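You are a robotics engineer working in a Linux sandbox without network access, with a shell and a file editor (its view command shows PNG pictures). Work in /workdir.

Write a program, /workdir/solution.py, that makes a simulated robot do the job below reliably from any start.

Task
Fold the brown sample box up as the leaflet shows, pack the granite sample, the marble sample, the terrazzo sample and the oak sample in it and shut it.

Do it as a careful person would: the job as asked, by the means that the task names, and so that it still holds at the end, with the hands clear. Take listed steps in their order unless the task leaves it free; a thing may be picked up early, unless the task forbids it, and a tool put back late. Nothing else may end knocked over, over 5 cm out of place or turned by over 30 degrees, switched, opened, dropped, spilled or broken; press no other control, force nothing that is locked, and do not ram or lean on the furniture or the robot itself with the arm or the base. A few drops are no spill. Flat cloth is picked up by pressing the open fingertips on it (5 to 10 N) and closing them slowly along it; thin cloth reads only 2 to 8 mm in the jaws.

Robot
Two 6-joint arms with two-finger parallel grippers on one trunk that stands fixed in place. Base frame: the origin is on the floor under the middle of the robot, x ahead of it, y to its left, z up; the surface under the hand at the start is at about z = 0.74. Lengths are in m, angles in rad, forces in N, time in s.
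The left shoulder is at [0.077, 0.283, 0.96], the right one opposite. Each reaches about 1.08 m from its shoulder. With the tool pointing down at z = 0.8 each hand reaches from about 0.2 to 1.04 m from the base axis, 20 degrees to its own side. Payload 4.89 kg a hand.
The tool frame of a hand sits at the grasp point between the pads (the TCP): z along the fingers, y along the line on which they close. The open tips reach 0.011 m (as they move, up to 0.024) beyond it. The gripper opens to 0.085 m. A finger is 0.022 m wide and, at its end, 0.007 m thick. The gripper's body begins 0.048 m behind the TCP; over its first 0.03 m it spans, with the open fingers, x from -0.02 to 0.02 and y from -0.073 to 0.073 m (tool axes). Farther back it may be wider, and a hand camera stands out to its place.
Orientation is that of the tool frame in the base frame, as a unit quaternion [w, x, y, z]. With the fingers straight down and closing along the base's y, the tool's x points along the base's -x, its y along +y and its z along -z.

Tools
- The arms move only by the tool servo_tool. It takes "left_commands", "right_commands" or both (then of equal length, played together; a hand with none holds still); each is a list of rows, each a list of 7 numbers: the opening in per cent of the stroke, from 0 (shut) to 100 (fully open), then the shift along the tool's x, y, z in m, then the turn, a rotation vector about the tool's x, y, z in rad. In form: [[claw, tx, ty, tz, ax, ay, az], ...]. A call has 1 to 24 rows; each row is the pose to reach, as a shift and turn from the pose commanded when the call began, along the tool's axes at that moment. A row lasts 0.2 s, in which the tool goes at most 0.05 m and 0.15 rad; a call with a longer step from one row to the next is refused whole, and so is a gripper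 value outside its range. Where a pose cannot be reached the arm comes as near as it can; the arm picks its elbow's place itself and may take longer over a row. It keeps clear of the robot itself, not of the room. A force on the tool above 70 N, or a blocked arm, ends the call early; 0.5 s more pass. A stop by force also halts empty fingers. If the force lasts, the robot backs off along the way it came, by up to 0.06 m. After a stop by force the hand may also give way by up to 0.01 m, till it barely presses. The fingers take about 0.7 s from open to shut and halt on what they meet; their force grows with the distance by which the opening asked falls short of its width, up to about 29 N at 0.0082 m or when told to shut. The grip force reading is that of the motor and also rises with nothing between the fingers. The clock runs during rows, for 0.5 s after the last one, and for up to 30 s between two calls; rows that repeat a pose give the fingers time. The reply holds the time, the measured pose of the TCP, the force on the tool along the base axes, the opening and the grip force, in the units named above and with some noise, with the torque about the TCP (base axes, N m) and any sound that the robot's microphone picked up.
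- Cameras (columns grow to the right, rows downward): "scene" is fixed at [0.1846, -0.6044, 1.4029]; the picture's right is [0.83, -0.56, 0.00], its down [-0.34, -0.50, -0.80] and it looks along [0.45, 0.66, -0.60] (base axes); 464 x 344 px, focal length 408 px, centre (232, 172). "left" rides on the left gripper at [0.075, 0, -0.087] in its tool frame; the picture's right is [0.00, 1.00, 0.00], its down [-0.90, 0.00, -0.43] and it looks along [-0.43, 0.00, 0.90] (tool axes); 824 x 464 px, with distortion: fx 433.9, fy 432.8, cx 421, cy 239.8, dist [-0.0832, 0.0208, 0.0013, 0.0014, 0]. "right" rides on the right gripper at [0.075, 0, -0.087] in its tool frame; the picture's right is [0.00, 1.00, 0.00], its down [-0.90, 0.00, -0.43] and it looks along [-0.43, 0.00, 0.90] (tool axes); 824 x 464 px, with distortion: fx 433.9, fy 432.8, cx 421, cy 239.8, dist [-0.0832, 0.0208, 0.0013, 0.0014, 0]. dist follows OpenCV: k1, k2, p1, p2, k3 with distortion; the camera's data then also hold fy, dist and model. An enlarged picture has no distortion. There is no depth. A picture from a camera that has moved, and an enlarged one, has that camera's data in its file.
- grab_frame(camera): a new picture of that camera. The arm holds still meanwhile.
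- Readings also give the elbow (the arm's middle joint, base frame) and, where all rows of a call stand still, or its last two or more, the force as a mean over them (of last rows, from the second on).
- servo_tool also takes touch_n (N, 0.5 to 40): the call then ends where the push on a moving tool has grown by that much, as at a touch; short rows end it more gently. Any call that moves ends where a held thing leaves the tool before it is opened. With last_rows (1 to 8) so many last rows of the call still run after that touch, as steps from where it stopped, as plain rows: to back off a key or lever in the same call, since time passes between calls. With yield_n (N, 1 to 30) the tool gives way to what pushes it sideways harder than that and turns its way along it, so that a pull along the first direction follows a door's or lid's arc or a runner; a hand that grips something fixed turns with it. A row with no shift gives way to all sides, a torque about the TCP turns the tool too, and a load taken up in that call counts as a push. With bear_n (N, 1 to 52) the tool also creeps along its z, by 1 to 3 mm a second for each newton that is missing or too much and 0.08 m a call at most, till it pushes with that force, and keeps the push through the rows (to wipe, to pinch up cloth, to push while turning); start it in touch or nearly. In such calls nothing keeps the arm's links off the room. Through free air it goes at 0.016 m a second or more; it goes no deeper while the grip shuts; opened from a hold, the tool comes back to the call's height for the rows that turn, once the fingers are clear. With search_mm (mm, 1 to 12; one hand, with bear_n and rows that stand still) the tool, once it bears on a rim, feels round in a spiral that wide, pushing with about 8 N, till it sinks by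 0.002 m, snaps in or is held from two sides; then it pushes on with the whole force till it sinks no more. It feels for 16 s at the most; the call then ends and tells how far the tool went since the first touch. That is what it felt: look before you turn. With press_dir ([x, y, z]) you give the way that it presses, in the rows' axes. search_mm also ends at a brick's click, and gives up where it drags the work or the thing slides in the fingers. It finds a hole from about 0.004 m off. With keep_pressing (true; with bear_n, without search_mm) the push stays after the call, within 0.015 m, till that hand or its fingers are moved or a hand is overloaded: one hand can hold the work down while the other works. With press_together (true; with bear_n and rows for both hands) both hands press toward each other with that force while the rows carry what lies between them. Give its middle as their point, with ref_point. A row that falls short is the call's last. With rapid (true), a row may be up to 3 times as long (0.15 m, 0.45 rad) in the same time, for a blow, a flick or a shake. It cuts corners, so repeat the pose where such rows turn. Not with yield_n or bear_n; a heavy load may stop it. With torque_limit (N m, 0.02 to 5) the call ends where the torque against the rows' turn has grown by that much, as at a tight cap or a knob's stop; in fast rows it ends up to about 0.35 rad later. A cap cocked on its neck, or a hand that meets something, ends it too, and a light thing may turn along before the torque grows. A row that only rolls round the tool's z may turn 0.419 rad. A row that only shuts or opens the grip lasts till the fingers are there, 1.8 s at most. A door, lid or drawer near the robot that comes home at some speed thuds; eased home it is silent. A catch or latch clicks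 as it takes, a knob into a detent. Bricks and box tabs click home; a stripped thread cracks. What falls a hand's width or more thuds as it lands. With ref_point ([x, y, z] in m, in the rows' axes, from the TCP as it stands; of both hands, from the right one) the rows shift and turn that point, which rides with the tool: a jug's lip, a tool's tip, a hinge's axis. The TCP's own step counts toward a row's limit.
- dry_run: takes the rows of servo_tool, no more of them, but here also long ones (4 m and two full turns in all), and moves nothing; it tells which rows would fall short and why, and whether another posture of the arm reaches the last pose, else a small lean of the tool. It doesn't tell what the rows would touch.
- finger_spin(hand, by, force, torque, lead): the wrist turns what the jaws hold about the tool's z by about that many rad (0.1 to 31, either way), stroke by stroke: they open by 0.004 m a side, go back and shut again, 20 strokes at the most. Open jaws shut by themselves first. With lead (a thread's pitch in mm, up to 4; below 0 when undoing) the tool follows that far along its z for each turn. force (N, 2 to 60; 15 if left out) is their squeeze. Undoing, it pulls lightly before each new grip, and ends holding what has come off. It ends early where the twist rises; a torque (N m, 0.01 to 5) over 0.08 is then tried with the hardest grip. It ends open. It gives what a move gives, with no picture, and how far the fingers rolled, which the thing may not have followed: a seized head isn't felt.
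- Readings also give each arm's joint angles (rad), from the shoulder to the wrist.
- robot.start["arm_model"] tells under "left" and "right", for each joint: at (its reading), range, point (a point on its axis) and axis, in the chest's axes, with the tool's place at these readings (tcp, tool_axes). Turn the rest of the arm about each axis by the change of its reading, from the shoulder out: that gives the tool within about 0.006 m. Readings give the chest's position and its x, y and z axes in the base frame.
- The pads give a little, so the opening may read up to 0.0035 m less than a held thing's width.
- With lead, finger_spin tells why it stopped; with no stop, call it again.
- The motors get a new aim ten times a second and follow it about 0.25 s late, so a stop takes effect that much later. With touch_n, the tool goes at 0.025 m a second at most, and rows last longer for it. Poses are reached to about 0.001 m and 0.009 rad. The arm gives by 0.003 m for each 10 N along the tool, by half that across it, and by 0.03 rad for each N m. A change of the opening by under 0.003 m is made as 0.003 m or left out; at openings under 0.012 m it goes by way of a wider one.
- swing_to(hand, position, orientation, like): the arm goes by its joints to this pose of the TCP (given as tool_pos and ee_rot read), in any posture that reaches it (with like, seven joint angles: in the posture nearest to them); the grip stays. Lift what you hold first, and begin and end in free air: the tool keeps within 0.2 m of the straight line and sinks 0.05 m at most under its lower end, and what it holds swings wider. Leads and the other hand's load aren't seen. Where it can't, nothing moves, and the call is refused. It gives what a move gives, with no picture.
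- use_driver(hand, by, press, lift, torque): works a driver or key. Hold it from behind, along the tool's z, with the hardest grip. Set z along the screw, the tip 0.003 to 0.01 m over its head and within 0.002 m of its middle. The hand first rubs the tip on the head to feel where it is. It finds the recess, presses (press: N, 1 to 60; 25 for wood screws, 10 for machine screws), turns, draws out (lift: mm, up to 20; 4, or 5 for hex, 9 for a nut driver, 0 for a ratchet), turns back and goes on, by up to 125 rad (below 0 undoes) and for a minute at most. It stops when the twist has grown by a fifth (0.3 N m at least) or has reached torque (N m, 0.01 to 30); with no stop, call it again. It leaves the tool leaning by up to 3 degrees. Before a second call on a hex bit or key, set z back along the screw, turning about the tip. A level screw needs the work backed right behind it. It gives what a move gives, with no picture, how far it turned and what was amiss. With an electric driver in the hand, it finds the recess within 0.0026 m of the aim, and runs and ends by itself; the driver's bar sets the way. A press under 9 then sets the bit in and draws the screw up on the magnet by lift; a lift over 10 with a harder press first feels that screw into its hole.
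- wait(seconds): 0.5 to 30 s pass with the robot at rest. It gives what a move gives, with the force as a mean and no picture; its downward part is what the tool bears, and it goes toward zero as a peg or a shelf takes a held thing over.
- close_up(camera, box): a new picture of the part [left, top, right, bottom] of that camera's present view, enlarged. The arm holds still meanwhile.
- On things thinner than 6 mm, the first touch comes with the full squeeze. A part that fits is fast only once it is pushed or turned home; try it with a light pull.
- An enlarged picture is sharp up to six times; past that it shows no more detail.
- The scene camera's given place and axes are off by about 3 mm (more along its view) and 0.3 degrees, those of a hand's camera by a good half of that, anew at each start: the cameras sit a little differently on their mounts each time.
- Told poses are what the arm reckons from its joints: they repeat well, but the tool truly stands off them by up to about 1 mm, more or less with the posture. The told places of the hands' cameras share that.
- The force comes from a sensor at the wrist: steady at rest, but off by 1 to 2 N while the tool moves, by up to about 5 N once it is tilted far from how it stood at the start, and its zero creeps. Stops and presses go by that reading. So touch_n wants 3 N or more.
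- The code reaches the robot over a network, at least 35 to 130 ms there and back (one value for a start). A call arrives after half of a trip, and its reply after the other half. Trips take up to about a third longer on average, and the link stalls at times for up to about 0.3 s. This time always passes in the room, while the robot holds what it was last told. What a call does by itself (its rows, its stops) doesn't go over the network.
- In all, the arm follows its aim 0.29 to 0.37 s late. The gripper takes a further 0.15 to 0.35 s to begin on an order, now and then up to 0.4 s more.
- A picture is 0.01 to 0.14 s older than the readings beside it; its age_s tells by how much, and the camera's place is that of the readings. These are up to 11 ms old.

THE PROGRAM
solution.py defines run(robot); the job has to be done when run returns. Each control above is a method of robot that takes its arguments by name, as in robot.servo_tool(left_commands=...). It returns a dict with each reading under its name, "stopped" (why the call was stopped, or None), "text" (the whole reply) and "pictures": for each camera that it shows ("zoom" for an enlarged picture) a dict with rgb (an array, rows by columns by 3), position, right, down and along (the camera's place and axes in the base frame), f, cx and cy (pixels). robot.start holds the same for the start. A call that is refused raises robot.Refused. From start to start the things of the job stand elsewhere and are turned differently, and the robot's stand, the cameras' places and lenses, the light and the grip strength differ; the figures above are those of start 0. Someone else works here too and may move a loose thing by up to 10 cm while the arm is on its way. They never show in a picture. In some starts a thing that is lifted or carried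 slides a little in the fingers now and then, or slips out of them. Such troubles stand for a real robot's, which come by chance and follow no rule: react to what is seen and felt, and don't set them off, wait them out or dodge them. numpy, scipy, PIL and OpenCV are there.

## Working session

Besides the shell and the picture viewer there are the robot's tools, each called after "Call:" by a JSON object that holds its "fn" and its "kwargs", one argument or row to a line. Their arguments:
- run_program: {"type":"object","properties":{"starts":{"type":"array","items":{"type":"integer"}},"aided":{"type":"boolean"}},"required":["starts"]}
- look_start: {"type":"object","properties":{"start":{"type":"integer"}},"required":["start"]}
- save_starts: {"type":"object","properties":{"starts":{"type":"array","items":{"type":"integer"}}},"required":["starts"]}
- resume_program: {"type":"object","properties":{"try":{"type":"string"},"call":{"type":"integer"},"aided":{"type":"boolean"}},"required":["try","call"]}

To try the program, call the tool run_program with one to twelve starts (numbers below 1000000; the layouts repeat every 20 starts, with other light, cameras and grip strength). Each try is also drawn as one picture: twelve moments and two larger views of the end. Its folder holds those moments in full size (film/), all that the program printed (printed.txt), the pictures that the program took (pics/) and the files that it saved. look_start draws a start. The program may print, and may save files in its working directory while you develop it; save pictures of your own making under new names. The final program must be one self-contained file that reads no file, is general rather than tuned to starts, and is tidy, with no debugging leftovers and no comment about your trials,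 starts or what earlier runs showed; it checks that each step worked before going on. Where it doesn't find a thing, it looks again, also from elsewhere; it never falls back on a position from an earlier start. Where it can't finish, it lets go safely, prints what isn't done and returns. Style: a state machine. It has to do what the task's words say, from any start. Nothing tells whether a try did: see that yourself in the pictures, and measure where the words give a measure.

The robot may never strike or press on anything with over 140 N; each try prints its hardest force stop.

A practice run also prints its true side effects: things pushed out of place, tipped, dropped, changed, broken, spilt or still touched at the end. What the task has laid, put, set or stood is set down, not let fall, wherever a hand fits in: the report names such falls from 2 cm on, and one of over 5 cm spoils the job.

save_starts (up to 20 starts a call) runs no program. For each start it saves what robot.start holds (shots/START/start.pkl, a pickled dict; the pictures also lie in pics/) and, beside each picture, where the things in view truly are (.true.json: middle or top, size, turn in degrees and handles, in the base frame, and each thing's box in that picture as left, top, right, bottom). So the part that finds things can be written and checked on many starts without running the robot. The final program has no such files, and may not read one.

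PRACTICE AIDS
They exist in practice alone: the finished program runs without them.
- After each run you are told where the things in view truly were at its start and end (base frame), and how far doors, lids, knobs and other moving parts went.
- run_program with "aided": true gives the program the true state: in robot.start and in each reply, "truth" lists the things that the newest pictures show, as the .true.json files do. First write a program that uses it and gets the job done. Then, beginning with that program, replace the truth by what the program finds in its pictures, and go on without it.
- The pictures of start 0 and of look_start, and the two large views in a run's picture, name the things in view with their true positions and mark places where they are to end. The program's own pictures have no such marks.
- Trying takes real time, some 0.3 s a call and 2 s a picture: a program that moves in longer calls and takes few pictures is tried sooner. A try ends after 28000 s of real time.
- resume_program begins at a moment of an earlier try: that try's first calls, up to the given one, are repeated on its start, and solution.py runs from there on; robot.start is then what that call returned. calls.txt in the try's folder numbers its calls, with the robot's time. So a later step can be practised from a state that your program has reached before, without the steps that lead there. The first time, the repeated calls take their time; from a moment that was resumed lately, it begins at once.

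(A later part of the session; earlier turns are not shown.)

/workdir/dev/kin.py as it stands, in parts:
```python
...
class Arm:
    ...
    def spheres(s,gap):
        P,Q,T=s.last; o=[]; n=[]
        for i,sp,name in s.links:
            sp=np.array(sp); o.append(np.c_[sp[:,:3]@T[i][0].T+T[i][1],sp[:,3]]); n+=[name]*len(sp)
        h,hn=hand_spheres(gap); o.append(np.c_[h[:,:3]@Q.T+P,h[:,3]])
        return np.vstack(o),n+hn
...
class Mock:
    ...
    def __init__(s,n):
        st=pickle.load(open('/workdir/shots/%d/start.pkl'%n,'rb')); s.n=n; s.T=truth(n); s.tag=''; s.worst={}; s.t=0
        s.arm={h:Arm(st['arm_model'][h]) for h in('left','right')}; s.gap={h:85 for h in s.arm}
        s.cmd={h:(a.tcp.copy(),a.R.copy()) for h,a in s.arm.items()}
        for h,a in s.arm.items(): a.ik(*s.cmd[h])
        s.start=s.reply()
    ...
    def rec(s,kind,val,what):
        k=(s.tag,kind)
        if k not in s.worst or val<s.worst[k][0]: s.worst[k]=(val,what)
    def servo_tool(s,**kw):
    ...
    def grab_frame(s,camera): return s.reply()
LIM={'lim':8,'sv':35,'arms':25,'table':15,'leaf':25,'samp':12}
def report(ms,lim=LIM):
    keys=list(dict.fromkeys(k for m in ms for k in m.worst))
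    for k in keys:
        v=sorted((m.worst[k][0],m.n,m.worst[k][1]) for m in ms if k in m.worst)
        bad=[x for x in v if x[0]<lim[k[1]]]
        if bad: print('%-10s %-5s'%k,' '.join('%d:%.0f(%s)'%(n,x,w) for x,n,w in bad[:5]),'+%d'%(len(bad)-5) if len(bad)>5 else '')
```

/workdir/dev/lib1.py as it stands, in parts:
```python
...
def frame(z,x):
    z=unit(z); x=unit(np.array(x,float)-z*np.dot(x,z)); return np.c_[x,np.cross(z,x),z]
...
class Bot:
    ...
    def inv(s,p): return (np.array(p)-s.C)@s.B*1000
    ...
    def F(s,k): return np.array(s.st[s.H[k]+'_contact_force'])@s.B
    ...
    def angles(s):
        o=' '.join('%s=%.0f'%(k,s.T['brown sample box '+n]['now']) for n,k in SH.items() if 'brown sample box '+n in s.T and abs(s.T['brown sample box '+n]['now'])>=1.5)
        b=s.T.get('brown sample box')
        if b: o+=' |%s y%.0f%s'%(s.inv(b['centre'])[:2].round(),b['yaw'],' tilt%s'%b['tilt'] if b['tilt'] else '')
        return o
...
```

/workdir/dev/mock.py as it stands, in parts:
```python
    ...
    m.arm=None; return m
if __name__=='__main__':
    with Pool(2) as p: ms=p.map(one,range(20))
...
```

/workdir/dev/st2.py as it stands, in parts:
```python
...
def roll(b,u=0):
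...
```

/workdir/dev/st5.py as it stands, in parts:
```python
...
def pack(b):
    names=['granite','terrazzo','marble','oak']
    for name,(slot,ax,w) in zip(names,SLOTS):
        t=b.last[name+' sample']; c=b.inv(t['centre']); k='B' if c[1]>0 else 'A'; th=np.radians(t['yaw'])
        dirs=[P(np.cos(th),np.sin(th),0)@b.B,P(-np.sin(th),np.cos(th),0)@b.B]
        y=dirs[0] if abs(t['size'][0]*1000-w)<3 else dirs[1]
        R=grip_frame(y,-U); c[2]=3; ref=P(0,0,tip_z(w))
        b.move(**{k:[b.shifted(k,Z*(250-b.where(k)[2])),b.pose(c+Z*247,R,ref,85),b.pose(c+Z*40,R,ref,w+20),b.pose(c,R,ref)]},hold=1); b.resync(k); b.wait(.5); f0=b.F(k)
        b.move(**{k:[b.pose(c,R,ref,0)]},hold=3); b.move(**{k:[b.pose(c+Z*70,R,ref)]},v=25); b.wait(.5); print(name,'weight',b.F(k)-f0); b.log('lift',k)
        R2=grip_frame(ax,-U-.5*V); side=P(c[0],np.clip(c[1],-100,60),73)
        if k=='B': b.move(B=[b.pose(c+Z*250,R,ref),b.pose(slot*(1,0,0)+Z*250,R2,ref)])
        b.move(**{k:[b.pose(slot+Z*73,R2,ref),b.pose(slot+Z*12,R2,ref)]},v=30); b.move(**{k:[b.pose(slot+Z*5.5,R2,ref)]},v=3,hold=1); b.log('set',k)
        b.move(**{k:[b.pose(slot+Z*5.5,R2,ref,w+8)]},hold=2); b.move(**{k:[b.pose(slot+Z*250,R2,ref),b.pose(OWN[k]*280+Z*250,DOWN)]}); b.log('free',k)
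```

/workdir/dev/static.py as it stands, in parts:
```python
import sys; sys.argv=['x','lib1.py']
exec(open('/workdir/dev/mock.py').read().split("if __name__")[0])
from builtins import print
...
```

```bash
mkdir -p /workdir/src && cd /workdir && cat > src/a_base.py <<'EOF'
"""Fold the sample box as the leaflet shows, pack the four samples in it and shut it.

Lengths are in mm and angles in degrees; only Rig and View speak the robot's units.
The work is laid out in the box's own frame: u leads away from the robot, v toward the
lid and z up from the table. The "front" hand is the one on the side of the front wall,
the "rear" hand the one on the side of the lid.
"""
from collections import Counter, namedtuple
from itertools import product

import cv2
import numpy as np
from scipy.optimize import least_squares
from scipy.spatial import cKDTree
from scipy.spatial.distance import cdist
from scipy.spatial.transform import Rotation

U, V, Z = np.eye(3)
TABLE = 740.0
NEAR, FAR = -1, 1


class Snag(Exception):
    """A step did not go as it should; the hands back off and it is tried again."""


# ------------------------------------------------------------------ geometry

def vec(*xs):
    return np.array(xs, float)


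def unit(v):
    return v / np.linalg.norm(v)


def sin(deg):
    return np.sin(np.radians(deg))


def cos(deg):
    return np.cos(np.radians(deg))


def swing(a, b, deg):
    """The direction a, turned by deg toward b."""
    return a * cos(deg) + b * sin(deg)


def turn(rotvec):
    """The matrix of a rotation vector in degrees."""
    return Rotation.from_rotvec(np.radians(rotvec)).as_matrix()


def turn_between(a, b):
    """The rotation vector, in the axes a, that turns them into the axes b."""
    return np.degrees(Rotation.from_matrix(a.T @ b).as_rotvec())


Pose = namedtuple("Pose", "point axes gap")  # of a TCP in the base frame; gap None keeps the opening


def between(a, b, share):
    return Pose(a.point + (b.point - a.point) * share, a.axes @ turn(turn_between(a.axes, b.axes) * share), b.gap)


def interpolate(starts, ways, step, twist):
    """Cut the hands' ways, which run side by side, into steps of at most that length and turn."""
    now, steps = {hand: starts[hand] for hand in ways}, []
    for i in range(max(map(len, ways.values()))):
        goal = {hand: way[min(i, len(way) - 1)] for hand, way in ways.items()}
        goal = {hand: p if p.gap is not None else p._replace(gap=now[hand].gap) for hand, p in goal.items()}
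        count = max(max(np.linalg.norm(goal[h].point - now[h].point) / step,
                        np.linalg.norm(turn_between(now[h].axes, goal[h].axes)) / twist) for h in ways)
        count = max(1, int(np.ceil(count)))
        steps += [{h: between(now[h], goal[h], (j + 1) / count) for h in ways} for j in range(count)]
        now = goal
    return steps


def pointing(along, camera):
    """Tool axes with the fingers along a direction and the camera as near as may be to a side."""
    z = unit(along)
    x = unit(camera - z * (camera @ z))
    return np.c_[x, np.cross(z, x), z]


def leaning(toward, deg, camera):
    """Tool axes with the fingers down and the wrist leaning toward a side."""
    return pointing(-swing(Z, toward, deg), camera)


DOWN = pointing(-Z, -U)


def tip(gap=0):
    """The middle between the fingertips, in tool axes."""
    return vec(0, 0, np.interp(gap, [0, 20, 43, 60, 75, 85], [24, 24, 22, 19, 15, 11.5]))


def tip_edge(axes, toward):
    """The point of the shut fingertips that lies farthest in a direction, in tool axes."""
    x, y, _ = toward @ axes
    return tip() + vec(11 * np.sign(x) * (abs(x) > 0.02), 7 * np.sign(y) * (abs(y) > 0.02), 0)


# ------------------------------------------------------------------ the box

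CARD = 2.9
MID = CARD / 2
SIDE_U, WALL_V, EAR_V = 91.5, 86.5, 83.2
WALL, WALL_TOP, INNER_WALL = 49.1, 6.8, 47.7
LID, WING_U, FLAP = 163.1, 87.0, 41.0
RIM = WALL + CARD
SAMPLE = vec(48, 60, 20)

Panel = namedtuple("Panel", "parent hinge outward outline")  # as it lies in the flat blank


def cut_blank():
    """The panels of the blank; those that come in pairs are named (kind, NEAR or FAR)."""
    def both_sides(half):
        return half + [(-u, v) for u, v in reversed(half)]

    panels = {
        "floor": (None, (0, 0), V, both_sides([(91.5, -86.5), (91.5, 86.5)])),
        "front": ("floor", (0, -86.5), -V, both_sides([(93, -86.5), (93, -135.5)])),
        "top": ("front", (0, -135.5), -V, both_sides([(88.7, -135.5), (88.7, -142.3)])),
        "inner": ("top", (0, -142.3), -V,
                  both_sides([(88.7, -142.3), (86, -190), (69, -190), (67, -193), (37, -193), (35, -190)])),
        "back": ("floor", (0, 86.5), V, both_sides([(91.7, 86.5), (91.7, 135.6)])),
        "lid": ("back", (0, 135.6), V, both_sides([(88, 135.6), (88, 298.7)])),
        "flap": ("lid", (0, 298.7), V, both_sides([(82, 298.7), (70.5, 339.5)])),
    }
    pairs = {
        "side": ("floor", (91.5, 0), U, [(91.5, -83.5), (140.7, -83.5), (140.7, 83.5), (91.5, 83.5)]),
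        "front ear": ("side", (0, -83.2), -V,
                      [(94.5, -83.2), (139, -83.2), (139, -123.5), (129, -143.5), (94.5, -143.5)]),
        "back ear": ("side", (0, 83.2), V, [(94.5, 83.2), (139, 83.2), (139, 119.5), (129, 139.5), (94.5, 139.5)]),
        "wing": ("lid", (87, 0), U,
                 [(87, 142), (94, 144), (102, 149), (111, 158), (119, 170), (128, 187), (128, 276), (87, 292)]),
    }
    blank = {name: Panel(parent, vec(*hinge, MID), outward, vec(*[(u, v, MID) for u, v in outline]))
             for name, (parent, hinge, outward, outline) in panels.items()}
    for (kind, (parent, hinge, outward, outline)), s in product(pairs.items(), (NEAR, FAR)):
        flip = vec(s, 1, 1)
        blank[kind, s] = Panel((parent, s) if parent in pairs else parent, vec(*hinge, MID) * flip, outward * flip,
                               vec(*[(u, v, MID) for u, v in outline]) * flip)
    return blank


BLANK = cut_blank()


class Place:
    """A frame on the table, mirrored if its sense is -1."""

    def __init__(self, x, y, heading, sense=1):
        self.x, self.y, self.heading, self.sense = x, y, heading, sense
        self.origin = vec(x, y, TABLE)
        self.axes = np.c_[swing(U, V, heading), sense * swing(V, -U, heading), Z]

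    def to_base(self, points):
        return self.origin + points @ self.axes.T

    def from_base(self, points):
        return (points - self.origin) @ self.axes

    def pose(self, point, axes=DOWN, ref=tip(), gap=None):
        """The pose that puts the tool's point ref at a point of this frame."""
        return Pose(self.to_base(point - axes @ ref), self.axes @ axes * vec(1, self.sense, 1), gap)

    def where(self, pose, ref=tip()):
        """Where in this frame a pose puts the tool's point ref."""
        return self.from_base(pose.point + pose.axes @ (ref * vec(1, self.sense, 1)))


def fold_up(folds):
    """For each panel, the rotation and shift that take it from the flat blank to these fold angles."""
    moves = {None: (np.eye(3), np.zeros(3))}
    for name, panel in BLANK.items():
        axes, shift = moves[panel.parent]
        fold = turn(np.cross(panel.outward, Z) * folds.get(name, 0))
        moves[name] = axes @ fold, shift + axes @ (panel.hinge - fold @ panel.hinge)
    return moves


def lid_axes(back, lid):
    """The middle of the lid's hinge, the way along the lid and the normal on its inner face."""
    return vec(0, WALL_V, MID) + WALL * swing(V, Z, back), swing(V, Z, back + lid), swing(Z, -V, back + lid)


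def on_panel(hinge, outward, inward, angle, reach):
    """The point of a panel's outer face at that reach from its hinge, when folded toward inward."""
    return hinge + reach * swing(outward, inward, angle) - MID * swing(inward, -outward, angle)


def box_points(place, folds, spacing=8):
    """Points that cover the box, in the base frame."""
    moves, points = fold_up(folds), []
    for name, panel in BLANK.items():
        low, high = panel.outline.min(0), panel.outline.max(0)
        grid = product(*(np.linspace(low[i], high[i], int((high[i] - low[i]) / spacing) + 2) for i in range(2)), [MID])
        points.append(np.array(list(grid)) @ moves[name][0].T + moves[name][1])
    return place.to_base(np.vstack(points))


def sample_points(place):
    """Points that cover the top and the upper sides of a sample, in the base frame."""
    return place.to_base(np.array(list(product(np.linspace(-0.5, 0.5, 9), np.linspace(-0.5, 0.5, 11), (0.3, 1)))) * SAMPLE)


EOF
cat > src/c_robot.py <<'EOF'
# ------------------------------------------------------------------ the arms

def gripper_balls(gap):
    """Balls (x, y, z, radius) in tool axes that cover the gripper and its camera."""
    half, end = gap / 2, tip(gap)[2]
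    balls = [(0, 0, -68, 20), (0, 0, -92, 39), (0, 0, -120, 39)]
    for s in (-1, 1):
        balls += [(0, 22 * s, -70, 20), (82, 12 * s, -97, 20), (55, 12 * s, -110, 12), (-38, 12 * s, -95, 14)]
        for x in (-1, 1):
            balls += [(7.5 * x, s * (half + 3.5), end - d, 3.5) for d in (3.5, 12, 22, 32)]
            balls += [(7 * x, s * (half + y), end - d, 7.5) for d, y in ((13, 6), (25, 11), (37, 17), (48, 23))]
            knuckle = np.linspace((s * (half + 22), end - 48), (s * (52 + 0.27 * half), -66), 4)[1:]
            balls += [(10 * x, y, z, 10) for y, z in knuckle]
    return np.array(balls, float)


def placed(balls, axes, shift):
    return np.c_[balls[:, :3] @ axes.T + shift, balls[:, 3]]


class Arm:
    """The kinematics of one arm, to weigh moves before they are made. Joint angles are in rad."""

    JOINTS = [0, 1, 3, 4, 5, 6]

    def __init__(self, model, chest):
        self.home = np.array(model["at"])[self.JOINTS]
        self.low, self.high = np.array(model["range"])[self.JOINTS].T
        self.pivots = (np.array(model["point"])[self.JOINTS] + chest) * 1000
        self.spindles = np.array([unit(a) for a in np.array(model["axis"], float)[self.JOINTS]])
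        self.tcp = (np.array(model["tcp"]) + chest) * 1000
        self.tool = Rotation.from_matrix(np.array(model["tool_axes"]).T).as_matrix()

        def tube(a, b, radius, count):
            return np.c_[np.linspace(a, b, count), np.full(count, radius)]

        _, shoulder, elbow, first, second, _ = self.pivots
        third = self.tcp - 242 * self.tool[:, 2]
        across, onward = unit(second - first), unit(third - second)
        self.links = [
            (1, tube(shoulder, elbow + 131 * across, 60, 8)),
            (2, tube(elbow, elbow + 131 * across, 58, 3)),
            (2, tube(elbow, first, 45, 9)),
            (2, tube(first - 20 * across, first + 50 * across, 42, 3)),
            (3, tube(second, second - 60 * across, 40, 2)),
            (3, tube(second - 25 * onward, second + 50 * onward, 42, 4)),
            (4, tube(third - 25 * self.tool[:, 2], third + 90 * self.tool[:, 2], 42, 6)),
        ]

    def chain(self, joints):
        """The rotation and shift of each link from where it is in the model."""
        axes, shift, moves = np.eye(3), np.zeros(3), []
        turns = Rotation.from_rotvec(self.spindles * (joints - self.home)[:, None]).as_matrix()
        for pivot, joint in zip(self.pivots, turns):
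            axes, shift = axes @ joint, shift + axes @ (pivot - joint @ pivot)
            moves.append((axes, shift))
        return moves

    def solve(self, pose, joints):
        """The joint angles next to the given ones that reach a pose, or None."""
        for _ in range(15):
            moves = self.chain(joints)
            point, axes = moves[-1][0] @ self.tcp + moves[-1][1], moves[-1][0] @ self.tool
            error = np.r_[pose.point - point, 300 * axes @ np.radians(turn_between(axes, pose.axes))]
            if np.abs(error).max() < 1:
                return joints
            spindles = np.array([r @ a for (r, _), a in zip(moves, self.spindles)])
            pivots = np.array([r @ p + t for (r, t), p in zip(moves, self.pivots)])
            jacobian = np.c_[np.cross(spindles, point - pivots), 300 * spindles].T
            change = np.linalg.solve(jacobian.T @ jacobian + 10 * np.eye(6), jacobian.T @ error)
            joints = np.clip(joints + np.clip(change, -0.3, 0.3), self.low, self.high)
        return None

    def slack(self, joints):
        """How far the joints are from their limits, from a stretched elbow and from a straight wrist."""
        limits = np.degrees(np.minimum(joints - self.low, self.high - joints))
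        return min(limits.min(), limits[2] - 8, np.degrees(np.arcsin(abs(np.sin(joints[4])))) - 12)

    def balls(self, joints, pose):
        moves = self.chain(joints)
        return np.vstack([placed(balls, *moves[link]) for link, balls in self.links]
                         + [placed(gripper_balls(pose.gap), pose.axes, pose.point)])


class Hand:
    """One hand: its readings, the pose that it was last told, and moves of it alone."""

    def __init__(self, rig, name):
        self.rig, self.name = rig, name
        self.arm = Arm(rig.robot.start["arm_model"][name], np.array(rig.robot.start["chest position"]))
        self.aim = self.pose
        self.zero = np.zeros(3)

    def reading(self, name):
        return np.array(self.rig.readings[f"{self.name}_{name}"], float)

    @property
    def gap(self):
        return float(self.reading("finger_gap")) * 1000

    @property
    def pose(self):
        axes = Rotation.from_quat(np.roll(self.reading("ee_rot"), -1)).as_matrix()
        return Pose(self.reading("tool_pos") * 1000, axes, self.gap)

    @property
    def joints(self):
        return self.reading("joint angles")[Arm.JOINTS]

    @property
    def force(self):
        return self.reading("contact_force") - self.zero

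    def take_aim(self):
        """Count the next moves from where the hand really is."""
        self.aim = self.pose._replace(gap=self.aim.gap)

    def tare(self):
        """With the hand at rest and free, count moves and forces from here."""
        self.take_aim()
        self.zero = self.reading("contact_force")

    def shifted(self, shift, gap=None):
        return Pose(self.aim.point + shift, self.aim.axes, gap)

    def move(self, *way, **how):
        return self.rig.move({self: way}, **how)

    def set_gap(self, gap):
        self.move(self.shifted(0, gap), dwell=3)

    def approach(self, *way):
        """Go slowly where nothing should be in the way."""
        if self.move(*way, step=10, touch=10):
            raise Snag(f"the {self.name} hand met something in its way")
        self.tare()

    def bear(self, direction, newtons, tolerance=2.5):
        """Press along a direction with that force; tell whether it was reached."""
        for _ in range(5):
            missing = newtons + self.force @ direction
            if abs(missing) < tolerance:
                return True
            self.move(self.shifted(direction * np.clip(0.36 * missing, -6, 6)), step=4, dwell=1)
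        return abs(newtons + self.force @ direction) < 2 * tolerance

    def ease_off(self):
        """Take the push off without sliding."""
        self.move(self.pose._replace(gap=None), step=5)


class Rig:
    """Both hands, moved along ways of poses."""

    ROWS = 24

    def __init__(self, robot):
        self.robot = robot
        self.readings = robot.start
        self.left, self.right = self.hands = [Hand(self, "left"), Hand(self, "right")]

    def move(self, ways, step=45, twist=8, dwell=0, touch=None):
        """Move the hands along their ways together; tell whether a touch ended the move."""
        steps = interpolate({hand: hand.aim for hand in ways}, ways, step, twist)
        steps += steps[-1:] * dwell
        while steps:
            count = min(self.ROWS, int(140 / twist)) if self.turns_far(steps) else self.ROWS
            batch, steps = steps[:count], steps[count:]
            orders = {f"{hand.name}_commands": [self.row(hand.aim, s[hand]) for s in batch] for hand in ways}
            if touch:
                orders["touch_n"] = touch
            self.readings = self.robot.servo_tool(**orders)
            for hand in ways:
                hand.aim = batch[-1][hand]
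            why = self.readings["stopped"]
            if why:
                for hand in self.hands:
                    hand.take_aim()
                if "held thing" in why:
                    raise Lost("what the hand held left it")
                if touch and "limit" not in why and "block" not in why:
                    return True
                raise Snag(why)
        return False

    def turns_far(self, steps):
        return any(np.linalg.norm(turn_between(hand.aim.axes, pose.axes)) > 140
                   for step in steps[:self.ROWS] for hand, pose in step.items())

    @staticmethod
    def row(start, pose):
        shift = (pose.point - start.point) @ start.axes / 1000
        rotvec = np.radians(turn_between(start.axes, pose.axes))
        return [float(x) for x in (np.clip(pose.gap / 0.85, 0, 100), *shift, *rotvec)]

    def wait(self, seconds):
        self.readings = self.robot.wait(seconds=seconds)

    def margin(self, ways, obstacles, load=None, starts=None):
        """The least room that the hands' ways leave: in mm to obstacles and the other arm, in degrees in the joints.

        load holds the balls, in tool axes, of what the moving hand carries.
        """
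        poses = {hand: hand.aim for hand in self.hands}
        joints = {hand: hand.joints for hand in self.hands}
        least = np.inf
        for moving, weigh in ([(starts, False)] if starts else []) + [(ways, True)]:
            for step in interpolate(poses, moving, 30 if weigh else 150, 15 if weigh else 30):
                poses.update(step)
                for hand, pose in step.items():
                    joints[hand] = hand.arm.solve(pose, joints[hand])
                    if joints[hand] is None:
                        return -np.inf
                if not weigh:
                    continue
                balls = {hand: hand.arm.balls(joints[hand], poses[hand]) for hand in self.hands}
                a, b = balls.values()
                least = min(least, (cdist(a[:, :3], b[:, :3]) - a[:, 3:] - b[:, 3]).min() - 12)
                for hand, pose in step.items():
                    own = balls[hand] if load is None else np.vstack([balls[hand], placed(load, pose.axes, pose.point)])
                    least = min(least, hand.arm.slack(joints[hand]), (obstacles.query(own[:, :3])[0] - own[:, 3]).min())
        return least


EOF
python3 - <<'EOF'
s=open('/workdir/src/a_base.py').read()
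s=s.replace('''it is tried again."""

''','''it is tried again."""


class Lost(Snag):
    """What a hand held has left its fingers."""

''',1)
open('/workdir/src/a_base.py','w').write(s)
EOF
grep -h "stopped in" -r runs/*/log.txt | sed -E 's/[0-9]+/N/g' | sort | uniq -c
```

```text
      3    ! ['stopped in row N (right hand): the force on the tool passed its limit at N N (the readings are from after the stop); the commanded pose is now the measured one']
      8    ! ['stopped in row N (right hand): the held thing left the tool; the commanded pose is now the measured one']
```

```bash
cd /workdir && cat > src/d_job.py <<'EOF'
# ------------------------------------------------------------------ the job

SIDES = [("side", FAR), ("side", NEAR)]
EARS = [("front ear", NEAR), ("front ear", FAR), ("back ear", FAR), ("back ear", NEAR)]
WINGS = [("wing", FAR), ("wing", NEAR)]
ROLL = ["front", "top", "inner"]
COVER = ["back", "lid"]
# Where the samples go, the way that the jaws close there and the width that they take. The middle
# comes first, since the fingers need the room beside it.
SLOTS = [(vec(0, 36, 0), U, 48), (vec(0, -33, 0), U, 48), (vec(53.5, 1.5, 0), V, 60), (vec(-53.5, 1.5, 0), V, 60)]
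CREEP = 6  # seconds for which a fold is held, so that the card springs back less


def best(options, margin_of, enough=6):
    """The first option that leaves enough room, else the one that leaves most; and that room."""
    top = None, -np.inf
    for option in options:
        room = margin_of(option)
        if room > top[1]:
            top = option, room
        if room >= enough:
            break
    return top


class Job:
    """The state machine. Each state looks whether its step is done; if so it names the next
    state, if not it does the step and names itself."""

    def __init__(self, robot):
        self.rig = Rig(robot)
        self.sight = Sight(self.rig)
        self.locked = False

    def run(self):
        state, visits = self.survey, Counter()
        while state:
            visits[state] += 1
            if visits[state] > 12:
                print(f"not done: {state.__name__}")
                return
            try:
                state = state()
            except Snag as snag:
                print(f"{state.__name__}: {snag}")
                self.back_off()

    # ---- what all states share

    @property
    def box(self):
        return self.sight.box

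    @property
    def folds(self):
        return self.sight.folds

    @property
    def front(self):
        return self.rig.right if self.box.sense > 0 else self.rig.left

    @property
    def rear(self):
        return self.other(self.front)

    def other(self, hand):
        return self.rig.left if hand is self.rig.right else self.rig.right

    def own(self, hand):
        """The direction, in the box's frame, of a hand's own side."""
        return -V if hand is self.front else V

    def nudge(self, hand, shift, gap=None):
        return hand.shifted(self.box.axes @ shift, gap)

    def over_the_top(self, hand, goal):
        """A way to a pose that crosses above the box."""
        level = box_points(self.box, self.folds, 200)[:, 2].max() + 55
        level = max(level, TABLE + 130, min(hand.aim.point[2], goal.point[2]))
        return [p._replace(point=vec(*p.point[:2], max(level, p.point[2]))) for p in (hand.aim, goal)] + [goal]

    def travel(self, goals):
        self.rig.move({hand: self.over_the_top(hand, goal) for hand, goal in goals.items()})

    def lookout(self, hand):
        return self.box.pose(vec(-70, 0, 290) + 140 * self.own(hand), gap=0)

    def look(self, panels=(), hands=None):
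        """Measure the box's place and these folds with the cameras of the free hands."""
        hands = hands or self.rig.hands
        self.travel({hand: self.lookout(hand) for hand in hands})
        self.sight.follow([self.sight.take(hand) for hand in hands], panels)

    def back_off(self):
        """Let go of everything and draw both hands back along their fingers."""
        for hand in self.rig.hands:
            hand.take_aim()
            if hand.gap > 2:
                hand.set_gap(min(85, hand.gap + 35))
            if self.box.where(hand.aim)[2] < 220:
                hand.move(hand.shifted(-60 * hand.aim.axes[:, 2]), step=12)

    def pin_pose(self, hand, spot, height):
        axes = leaning(self.own(hand), 30, self.own(hand))
        return self.box.pose(spot + Z * height, axes, tip_edge(axes, -Z), 0)

    def pin(self, hand, spot, newtons=42):
        """Press the box's floor on the table with one hand and look at it with the other."""
        helper = self.other(hand)
        self.travel({hand: self.pin_pose(hand, spot, 70), helper: self.lookout(helper)})
        hand.approach(self.pin_pose(hand, spot, CARD + 7))
        hand.move(self.pin_pose(hand, spot, CARD - 0.3 * newtons), step=5, dwell=1)
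        if not hand.bear(-Z, newtons):
            raise Snag("nothing to press on")
        self.look(hands=[helper])
        if np.linalg.norm(self.box.where(hand.pose, tip_edge(self.box.axes.T @ hand.aim.axes, -Z))[:2] - spot[:2]) > 25:
            raise Snag("the box has been moved")

    def unpin(self, hand):
        hand.ease_off()
        hand.move(self.nudge(hand, Z * 6), step=5)

    def pinch_pose(self, hand, s, reach, lean, height=0, gap=None):
        axes = leaning(self.own(hand), lean, self.own(hand))
        return self.box.pose(vec(s * SIDE_U, 0, 28 + height) + reach * self.own(hand), axes, gap=gap)

    def pinch(self, hand, s, reach, lean):
        """Take a side wall between the fingers, which stands it upright, and look with the other hand."""
        helper = self.other(hand)
        out = self.box.axes @ U * s * 30 * cos(self.folds["side", s])
        above, low = (self.pinch_pose(hand, s, reach, lean, height, 44) for height in (50, 0))
        self.travel({hand: above._replace(point=above.point + out), helper: self.lookout(helper)})
        hand.approach(low._replace(point=low.point + out))
        hand.move(low, low._replace(gap=0), step=5, dwell=3)
        if not 1.5 < hand.gap < 5:
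            raise Snag("the side wall is not between the fingers")

    def unpinch(self, hand):
        hand.ease_off()
        hand.set_gap(44)
        hand.move(self.nudge(hand, Z * 50))

    # ---- finding the things

    def survey(self):
        """Find the blank, the samples and what stands behind them, and true the cameras on the blank."""
        views = []
        for x, z in ((420, 1090), (640, 1060)):
            self.rig.move({hand: [Pose(vec(x, y, z), DOWN, 85)] for hand, y in zip(self.rig.hands, (240, -240))})
            views += [self.sight.take(hand) for hand in self.rig.hands]
        if not self.sight.find_blank(views):
            raise Snag("the blank is not in sight")
        close = []
        for hand in self.rig.hands:
            helper = self.other(hand)
            self.rig.move({helper: [self.box.pose(vec(-60, 0, 290) + 300 * self.own(helper))]})
            for angle in (70, 0, -70):
                camera = self.box.axes.T @ -swing(U, V if hand is self.rig.right else -V, angle)
                hand.move(self.box.pose(vec(-20, 20, 250), pointing(-Z, camera)))
                close.append(self.sight.take(hand))
        self.sight.calibrate(close)
        self.sight.map_table(views + close)
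        return self.raise_sides

    # ---- leaflet step 2: the sides

    def pry_pose(self, outward, point):
        """An upright finger whose tip touches that point from outside."""
        axes = leaning(outward, 2.3, -U if abs(outward @ U) > 0.5 else outward)
        return self.box.pose(point, axes, tip_edge(axes, -outward), 0)

    def bite(self, hand, edge, outward):
        """Put a fingertip on the table beside a panel's edge and press it against that edge."""
        self.travel({hand: self.pry_pose(outward, edge + 6 * outward + Z * 60)})
        hand.approach(self.pry_pose(outward, edge + 6 * outward + Z * 6))
        hand.move(self.pry_pose(outward, edge + 5 * outward - Z * 1.7), step=3, dwell=1)
        hand.bear(-Z, 4.5, 1.3)
        hand.move(self.nudge(hand, -12 * outward), step=3, dwell=1)
        if not hand.bear(self.box.axes @ -outward, 18, 1.6):
            raise Snag("the finger found no edge")

    def pry(self, hand, outward, length, top):
        """Lift the bitten edge along its arc by friction; slowly at first, while the crease is stiff."""
        done = 0

        def rise(angle):
            return (length - 6.5) * swing(outward, Z, angle) + Z * (0.4 * min(angle, 4) + 3 * sin(angle))

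        for angles in (np.arange(2, 21, 2), np.arange(23, top + 1, 3)):
            hand.move(*[self.nudge(hand, rise(angle) - rise(done)) for angle in angles], step=5)
            done = angles[-1]
            if done < 30 and hand.force @ self.box.axes @ swing(outward, Z, done) < 6:
                raise Snag("the edge slipped off the finger")

    def side_room(self, s, hand, reach):
        spot = vec(s * SIDE_U, 0, MID) + reach * self.own(hand)
        way = [self.pry_pose(s * U, spot + s * U * (WALL + 6) + Z * z) for z in (60, 0)]
        way.append(self.pry_pose(s * U, on_panel(spot, s * U, Z, 136, 37)))
        holder = self.other(hand)
        starts = {hand: way[:1], holder: [self.pin_pose(holder, 25 * self.own(holder), 0)]}
        return self.rig.margin({hand: way}, self.sight.obstacles(), starts=starts)

    def raise_sides(self):
        self.look(SIDES)
        todo = [side for side in SIDES if self.folds[side] < 68]
        if not todo:
            return self.fold_ears
        s = todo[0][1]
        options = [(hand, reach) for reach in (30, 5, 55, 70) for hand in (self.front, self.rear)]
        (hand, reach), room = best(options, lambda option: self.side_room(s, *option), enough=4)
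        if room < 2:
            return self.make_room
        holder = self.other(hand)
        self.pin(holder, 25 * self.own(holder))
        hinge, outward = vec(s * SIDE_U, 0, MID) + reach * self.own(hand), s * U
        angle = self.folds["side", s]

        def arc(t):
            return self.pry_pose(outward, on_panel(hinge, outward, Z, t, np.interp(t, [56, 90], [43, 37])))

        if angle < 10:
            self.bite(hand, hinge + WALL * outward - Z * MID, outward)
            self.pry(hand, outward, WALL, 56)
            angle = 60
        else:
            start = on_panel(hinge, outward, Z, angle, 40) + outward * 18
            self.travel({hand: self.pry_pose(outward, start + Z * 60)})
            hand.approach(self.pry_pose(outward, start))
        hand.move(*map(arc, np.linspace(angle, 136, 14)), step=7)
        self.rig.wait(CREEP)
        hand.move(self.nudge(hand, 20 * outward + Z * 15), self.nudge(hand, 40 * outward + Z * 50), step=10)
        self.folds["side", s] = 78
        self.unpin(holder)
        return self.raise_sides

    def make_room(self):
        """Slide the blank away from what keeps the fingers from its edges."""
        clear = self.sight.obstacles()
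        flat = box_points(self.box, self.folds, 15)
        shifts = [r * swing(U, V, a) for r in (20, 35) for a in range(0, 360, 30)]
        shift = max(shifts, key=lambda s: clear.query(flat + self.box.axes @ s)[0].min() - 0.2 * np.linalg.norm(s))
        hand = self.front
        self.pin(hand, 60 * V, newtons=12)
        hand.move(self.nudge(hand, shift * 1.1), step=5, dwell=1)
        self.unpin(hand)
        self.sight.shift_box(shift)
        return self.raise_sides

    # ---- leaflet step 3: the ears

    def fold_ears(self):
        self.look(SIDES + EARS)
        todo = [ear for ear in EARS if self.folds[ear] < 75]
        if not todo:
            return self.raise_front
        for ear in todo:
            self.fold_ear(*ear)
        return self.fold_ears

    def fold_ear(self, kind, s):
        hand = self.front if kind == "front ear" else self.rear
        holder, outward = self.other(hand), self.own(hand)
        self.pinch(holder, s, 30, 30)
        rest, self.folds["side", s] = self.folds["side", s], 90
        self.look(hands=[hand])
        hinge = vec(s * SIDE_U, 0, 30) + EAR_V * outward

        def arc(t, height=0):
            normal = -swing(-s * U, -outward, t)
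            girth = max(np.abs(normal) @ vec(11, 7, 0), np.abs(normal) @ vec(7.5, 18, 0))
            return self.box.pose(on_panel(hinge, outward, -s * U, t, 34) + girth * normal + Z * height, gap=0)

        self.travel({hand: arc(-15, 45)})
        hand.approach(arc(-15))
        hand.move(*map(arc, np.linspace(-15, 155, 15)), step=12)
        self.rig.wait(CREEP)
        hand.move(*map(arc, np.linspace(155, 70, 7)), arc(70, 50), step=15)
        self.unpinch(holder)
        self.folds.update({(kind, s): 88, ("side", s): rest})

    # ---- leaflet steps 4 and 5: the front wall

    def front_edge(self, u):
        return vec(u, -193 if 26 < abs(u) < 78 else -190, 0)

    def front_room(self, u):
        way = [self.pry_pose(-V, self.front_edge(u) - 6 * V + Z * z) for z in (60, 0)]
        starts = {self.front: way[:1], self.rear: [self.pin_pose(self.rear, vec(0.5 * u, 45, 0), 0)]}
        return self.rig.margin({self.front: way}, self.sight.obstacles(), starts=starts)

    def raise_front(self):
        self.look(ROLL)
        if self.folds["front"] > 30:
            return self.roll_front
        u, room = best((0, 15, -15, 52, -52), self.front_room, enough=4)
        if room < 2:
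            return self.make_room
        hand = self.front
        self.pin(self.rear, vec(0.5 * u, 45, 0))

        def push(lean, point):
            axes = leaning(-V, lean, -V)
            return self.box.pose(point, axes, tip() - 11 * U, 0)

        def under(wall, bend):
            knee = vec(u, -WALL_V, MID) + 52 * swing(-V, Z, wall)
            return on_panel(knee, -V, Z, wall + bend, 38)

        if self.folds["inner"] + self.folds["top"] < 14:
            self.bite(hand, self.front_edge(u), -V)
            self.pry(hand, -V, -139 - self.front_edge(u)[1], 59)
            radial = swing(-V, Z, 59)
            hand.move(self.nudge(hand, 10 * radial), self.nudge(hand, 10 * radial - 30 * V), step=10)
        else:
            self.travel({hand: push(30, vec(u, -200, 70))})
        hand.move(push(30, vec(u, -200, 45)), push(30, vec(u, -198, 12)), step=15)
        hand.move(push(30, vec(u, -175, 13)), step=6)
        path = ((5, 28), (15, 33), (30, 33), (45, 33), (60, 31), (75, 30), (90, 30))
        hand.move(*[push(30 * max(0, 1 - wall / 70), under(wall, bend)) for wall, bend in path], step=8)
        self.rig.wait(CREEP / 2)
        hand.move(push(0, under(75, 30)), push(0, under(60, 30)), push(0, under(60, 30) - 45 * V + Z * 10), step=15)
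        self.folds.update(front=44, top=4, inner=21)
        self.unpin(self.rear)
        return self.raise_front

    def roll_front(self):
        """Roll the inner wall over between the open fingers, squeeze it flat and push its tabs home."""
        self.look(ROLL)
        if self.locked:
            return self.raise_lid
        hand, u = self.front, 0
        self.pin(self.rear, vec(0, 45, 0))

        def finger(which, v, z, lean, gap):
            """The pose that puts the tip of the inner (1) or outer (-1) finger at a point."""
            axes = leaning(-V, lean, -U)
            return self.box.pose(vec(u, v, z), axes, tip(gap) + V * which * gap / 2, gap)

        self.travel({hand: finger(1, -180, 90, 25, 32)})
        hand.move(finger(1, -165, 62, 25, 32), dwell=2)
        hand.tare()
        hand.move(*[finger(1, v, z, 25, 32) for v, z in ((-135, 74), (-103, 82), (-85, 84))], step=10)
        hand.move(*[finger(1, v, z, 25, 32) for v, z in ((-74, 81), (-66, 75), (-64, 67), (-64, 53))], step=5)
        for v, z, lean, gap in ((-93, 40, 12, 32), (-91, 36, 0, 32), (-90.5, 29, 0, 29), (-89.5, 22, 0, 24),
                                (-88.5, 17, 0, 17), (-88.3, 17, 0, 10)):
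            self.insist(hand, finger(-1, v, z, lean, gap))
        self.insist(hand, finger(0, -83.1, 17, 0, 0))
        for _ in range(7):
            hand.move(self.nudge(hand, -Z * 3), step=3, dwell=1)
            self.locked = "click" in self.rig.readings["text"]
            if self.locked or hand.force[2] > 55:
                break
        hand.ease_off()
        hand.set_gap(50)
        hand.move(self.nudge(hand, Z * 60), step=15)
        self.unpin(self.rear)
        self.folds.update(front=90, top=88, inner=92, **{})
        self.folds.update({side: 89 for side in SIDES})
        return self.roll_front

    def insist(self, hand, pose):
        """Reach a pose although the springy card between the fingers gives way."""
        for _ in range(4):
            try:
                return hand.move(pose, step=4, dwell=2)
            except Lost:
                pass

    # ---- leaflet steps 6 and 7: the lid

    def under_lid(self, back, lid, reach=185):
        axes = leaning(V, np.interp(back + lid, [20, 138], [30, 10]), V)
        hinge, along, inward = lid_axes(back, lid)
        return self.box.pose(hinge + reach * along - MID * inward, axes, tip() - 11 * U, 0)

    def hold_tray(self, way):
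        """Hold the tray by the side wall that leaves the rear hand most room for its way."""
        def room(option):
            grip = self.pinch_pose(self.front, option[0], 45, option[1], gap=3)
            starts = {self.front: [grip], self.rear: way[:1]}
            return self.rig.margin({self.front: [grip], self.rear: way}, self.sight.obstacles(), starts=starts)

        (s, lean), _ = best(product((NEAR, FAR), (40, 30)), room, enough=12)
        self.pinch(self.front, s, 45, lean)

    def raise_lid(self):
        self.look(COVER)
        if self.folds["back"] > 28:
            return self.fold_wings
        hand, holder = self.rear, self.front
        path = ((15, 12), (30, 12), (45, 12), (60, 11), (75, 10), (90, 10), (90, 22), (90, 35), (90, 48))
        self.hold_tray([self.under_lid(*p) for p in path])
        self.look(hands=[hand])
        level, pivot = holder.aim, self.box.to_base(vec(0, -WALL_V - MID, 0))

        def tipped(angle):
            axes = turn(np.cross(self.box.axes @ V, Z) * angle)
            return Pose(pivot + axes @ (level.point - pivot), axes @ level.axes, None)

        beyond = self.under_lid(0, 0, 222)
        self.travel({hand: beyond._replace(point=beyond.point + Z * 100)})
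        holder.move(tipped(5), tipped(10), step=10, twist=2)
        hand.approach(beyond._replace(point=beyond.point + Z * 42))
        hand.move(self.under_lid(10, 0, 188), step=15)
        holder.move(tipped(5), tipped(0), step=10, twist=2)
        holder.bear(-Z, 18, 4)
        hand.move(*[self.under_lid(*p) for p in path], step=20)
        self.rig.wait(CREEP)
        hand.move(*[self.under_lid(*p) for p in ((88, 35), (75, 28), (60, 24), (45, 20), (36, 18))], step=25)
        hand.move(self.nudge(hand, Z * 90))
        self.folds.update(back=43, lid=23)
        self.unpinch(holder)
        return self.raise_lid

    def wing_pose(self, s, camera, angle, height=0, gap=None):
        """The fingers reach down along the lid and hold a wing that is folded by that angle."""
        hinge, along, inward = lid_axes(self.folds["back"], self.folds["lid"])
        wing = swing(s * U, inward, angle)
        point = hinge + s * WING_U * U + (108 + height) * along + 29 * wing
        return self.box.pose(point, pointing(-swing(along, wing, 10), camera * wing), gap=gap)

    def wing_way(self, s, camera):
        return [self.wing_pose(s, camera, *p) for p in ((60, 140, 60), (0, 140), (0, 0), (54, 0, 3), (108, 0))]

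    def flap_pose(self, back, lid, angle, height=0, gap=None):
        hinge, along, inward = lid_axes(back, lid)
        flap = swing(along, inward, angle)
        return self.box.pose(hinge + LID * along + (12 + height) * flap, pointing(-flap, -U), gap=gap)

    def grip_card(self, hand):
        hand.set_gap(0)
        if not 1.5 < hand.gap < 5:
            raise Snag("the card is not between the fingers")

    def fold_wings(self):
        self.look(COVER + WINGS)
        todo = [s for kind, s in WINGS if self.folds[kind, s] < 50]
        if not todo:
            return self.fold_flap
        hand = self.rear
        self.hold_tray(self.wing_way(todo[0], -todo[0]))
        for s in todo:
            self.look(COVER, [hand])
            camera, _ = best((-s, s), lambda c: self.rig.margin({hand: self.wing_way(s, c)}, self.sight.obstacles()))
            start = self.folds["wing", s]
            self.travel({hand: self.wing_pose(s, camera, 60, 140, 60)})
            hand.move(self.wing_pose(s, camera, start, 140), self.wing_pose(s, camera, start, 60))
            hand.approach(self.wing_pose(s, camera, start))
            self.grip_card(hand)
            hand.move(*[self.wing_pose(s, camera, t) for t in np.linspace(start, 108, 10)], twist=6)
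            self.rig.wait(CREEP)
            hand.move(*[self.wing_pose(s, camera, t) for t in (90, 75, 63)])
            hand.set_gap(24)
            hand.move(self.wing_pose(s, camera, 63, 140))
            self.folds["wing", s] = 62
        self.unpinch(self.front)
        return self.fold_wings

    def fold_flap(self):
        self.look(COVER + ["flap"])
        if self.folds["flap"] > 48:
            return self.pack
        hand = self.rear
        # The lid is leant back meanwhile, so that the wrist need not swing far over the tray.
        path = ((40, 22, 25), (38, 19, 50), (37, 17, 75), (35, 16, 90), (35, 16, 108))
        self.hold_tray([self.flap_pose(*p, gap=3) for p in path])
        self.look(COVER, [hand])
        back, lid, start = (self.folds[name] for name in COVER + ["flap"])
        self.travel({hand: self.flap_pose(back, lid, start, 70, 60)})
        hand.approach(self.flap_pose(back, lid, start))
        self.grip_card(hand)
        hand.move(*[self.flap_pose(*p) for p in path if p[2] > start], step=15, twist=6)
        self.rig.wait(CREEP)
        hand.move(self.flap_pose(35, 16, 85), self.flap_pose(back, lid, 63), step=20)
        hand.set_gap(30)
        hand.move(self.flap_pose(back, lid, 63, 60))
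        self.folds["flap"] = 61
        self.look(hands=[hand])
        self.unpinch(self.front)
        return self.fold_flap

EOF
cat > src/e_job.py <<'EOF'
    # ---- packing

    def grasp_pose(self, sample, width, flip, height=0, gap=None):
        across = U if width == SAMPLE[0] else V
        return sample.pose(Z * (3 + height), pointing(-Z, flip * np.cross(across, Z)), tip(width), gap)

    def slot_pose(self, slot, flip, height=0, gap=None):
        point, across, width = slot
        return self.box.pose(point + Z * (3 + CARD + height), pointing(-Z, flip * np.cross(across, Z)), tip(width), gap)

    def carry_way(self, grasp, drop, height, detour):
        """From a grasp up to that height, by the detour's points and round with the wrist, to above the slot."""
        spots = [grasp.point] + [self.box.to_base(point) for point in detour] + [drop.point]
        shares = [0] + [0.5] * len(detour) + [1]
        return [Pose(vec(*spot[:2], grasp.point[2] + height), between(grasp, drop, share).axes, grasp.gap)
                for spot, share in zip(spots, shares)]

    def plan_carry(self, name, slot):
        """The lowest way on which a hand can take a sample to a slot: (cost, hand, grasp flip, slot flip, way)."""
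        sample, width = self.sight.samples[name], slot[2]
        obstacles = self.sight.obstacles(but=name, with_box=True)
        corners = np.array(list(product((-15, 0, 15), (-1, 0, 1), (tip(width)[2] - 7,), (13,))), float)
        load = corners * vec(1.2, width / 2 - 12, 1, 1)
        place = self.box.from_base(sample.origin)
        detours = [[]] + [[vec(u, place[1], 0), vec(u, 40, 0)] for u in (175, 205, -190) if place[1] > 60]
        plans = []
        for hand in sorted(self.rig.hands, key=lambda h: -self.own(h) @ place):
            park = {self.other(hand): [self.parking(self.other(hand))]}

            def room(way, load=None):
                return self.rig.margin({hand: way}, obstacles, load, {hand: way[:1], **park})

            grasps = [f for f in (1, -1) if room([self.grasp_pose(sample, width, f, h, width + 18) for h in (90, 0)]) > 2]
            drops = [f for f in (1, -1) if room([self.slot_pose(slot, f, h, width + 8) for h in (90, 8)]) > 0]
            for height, detour, take, put in product((70, 105, 150, 200, 250), detours, grasps, drops):
                grasp, drop = self.grasp_pose(sample, width, take, gap=width), self.slot_pose(slot, put)
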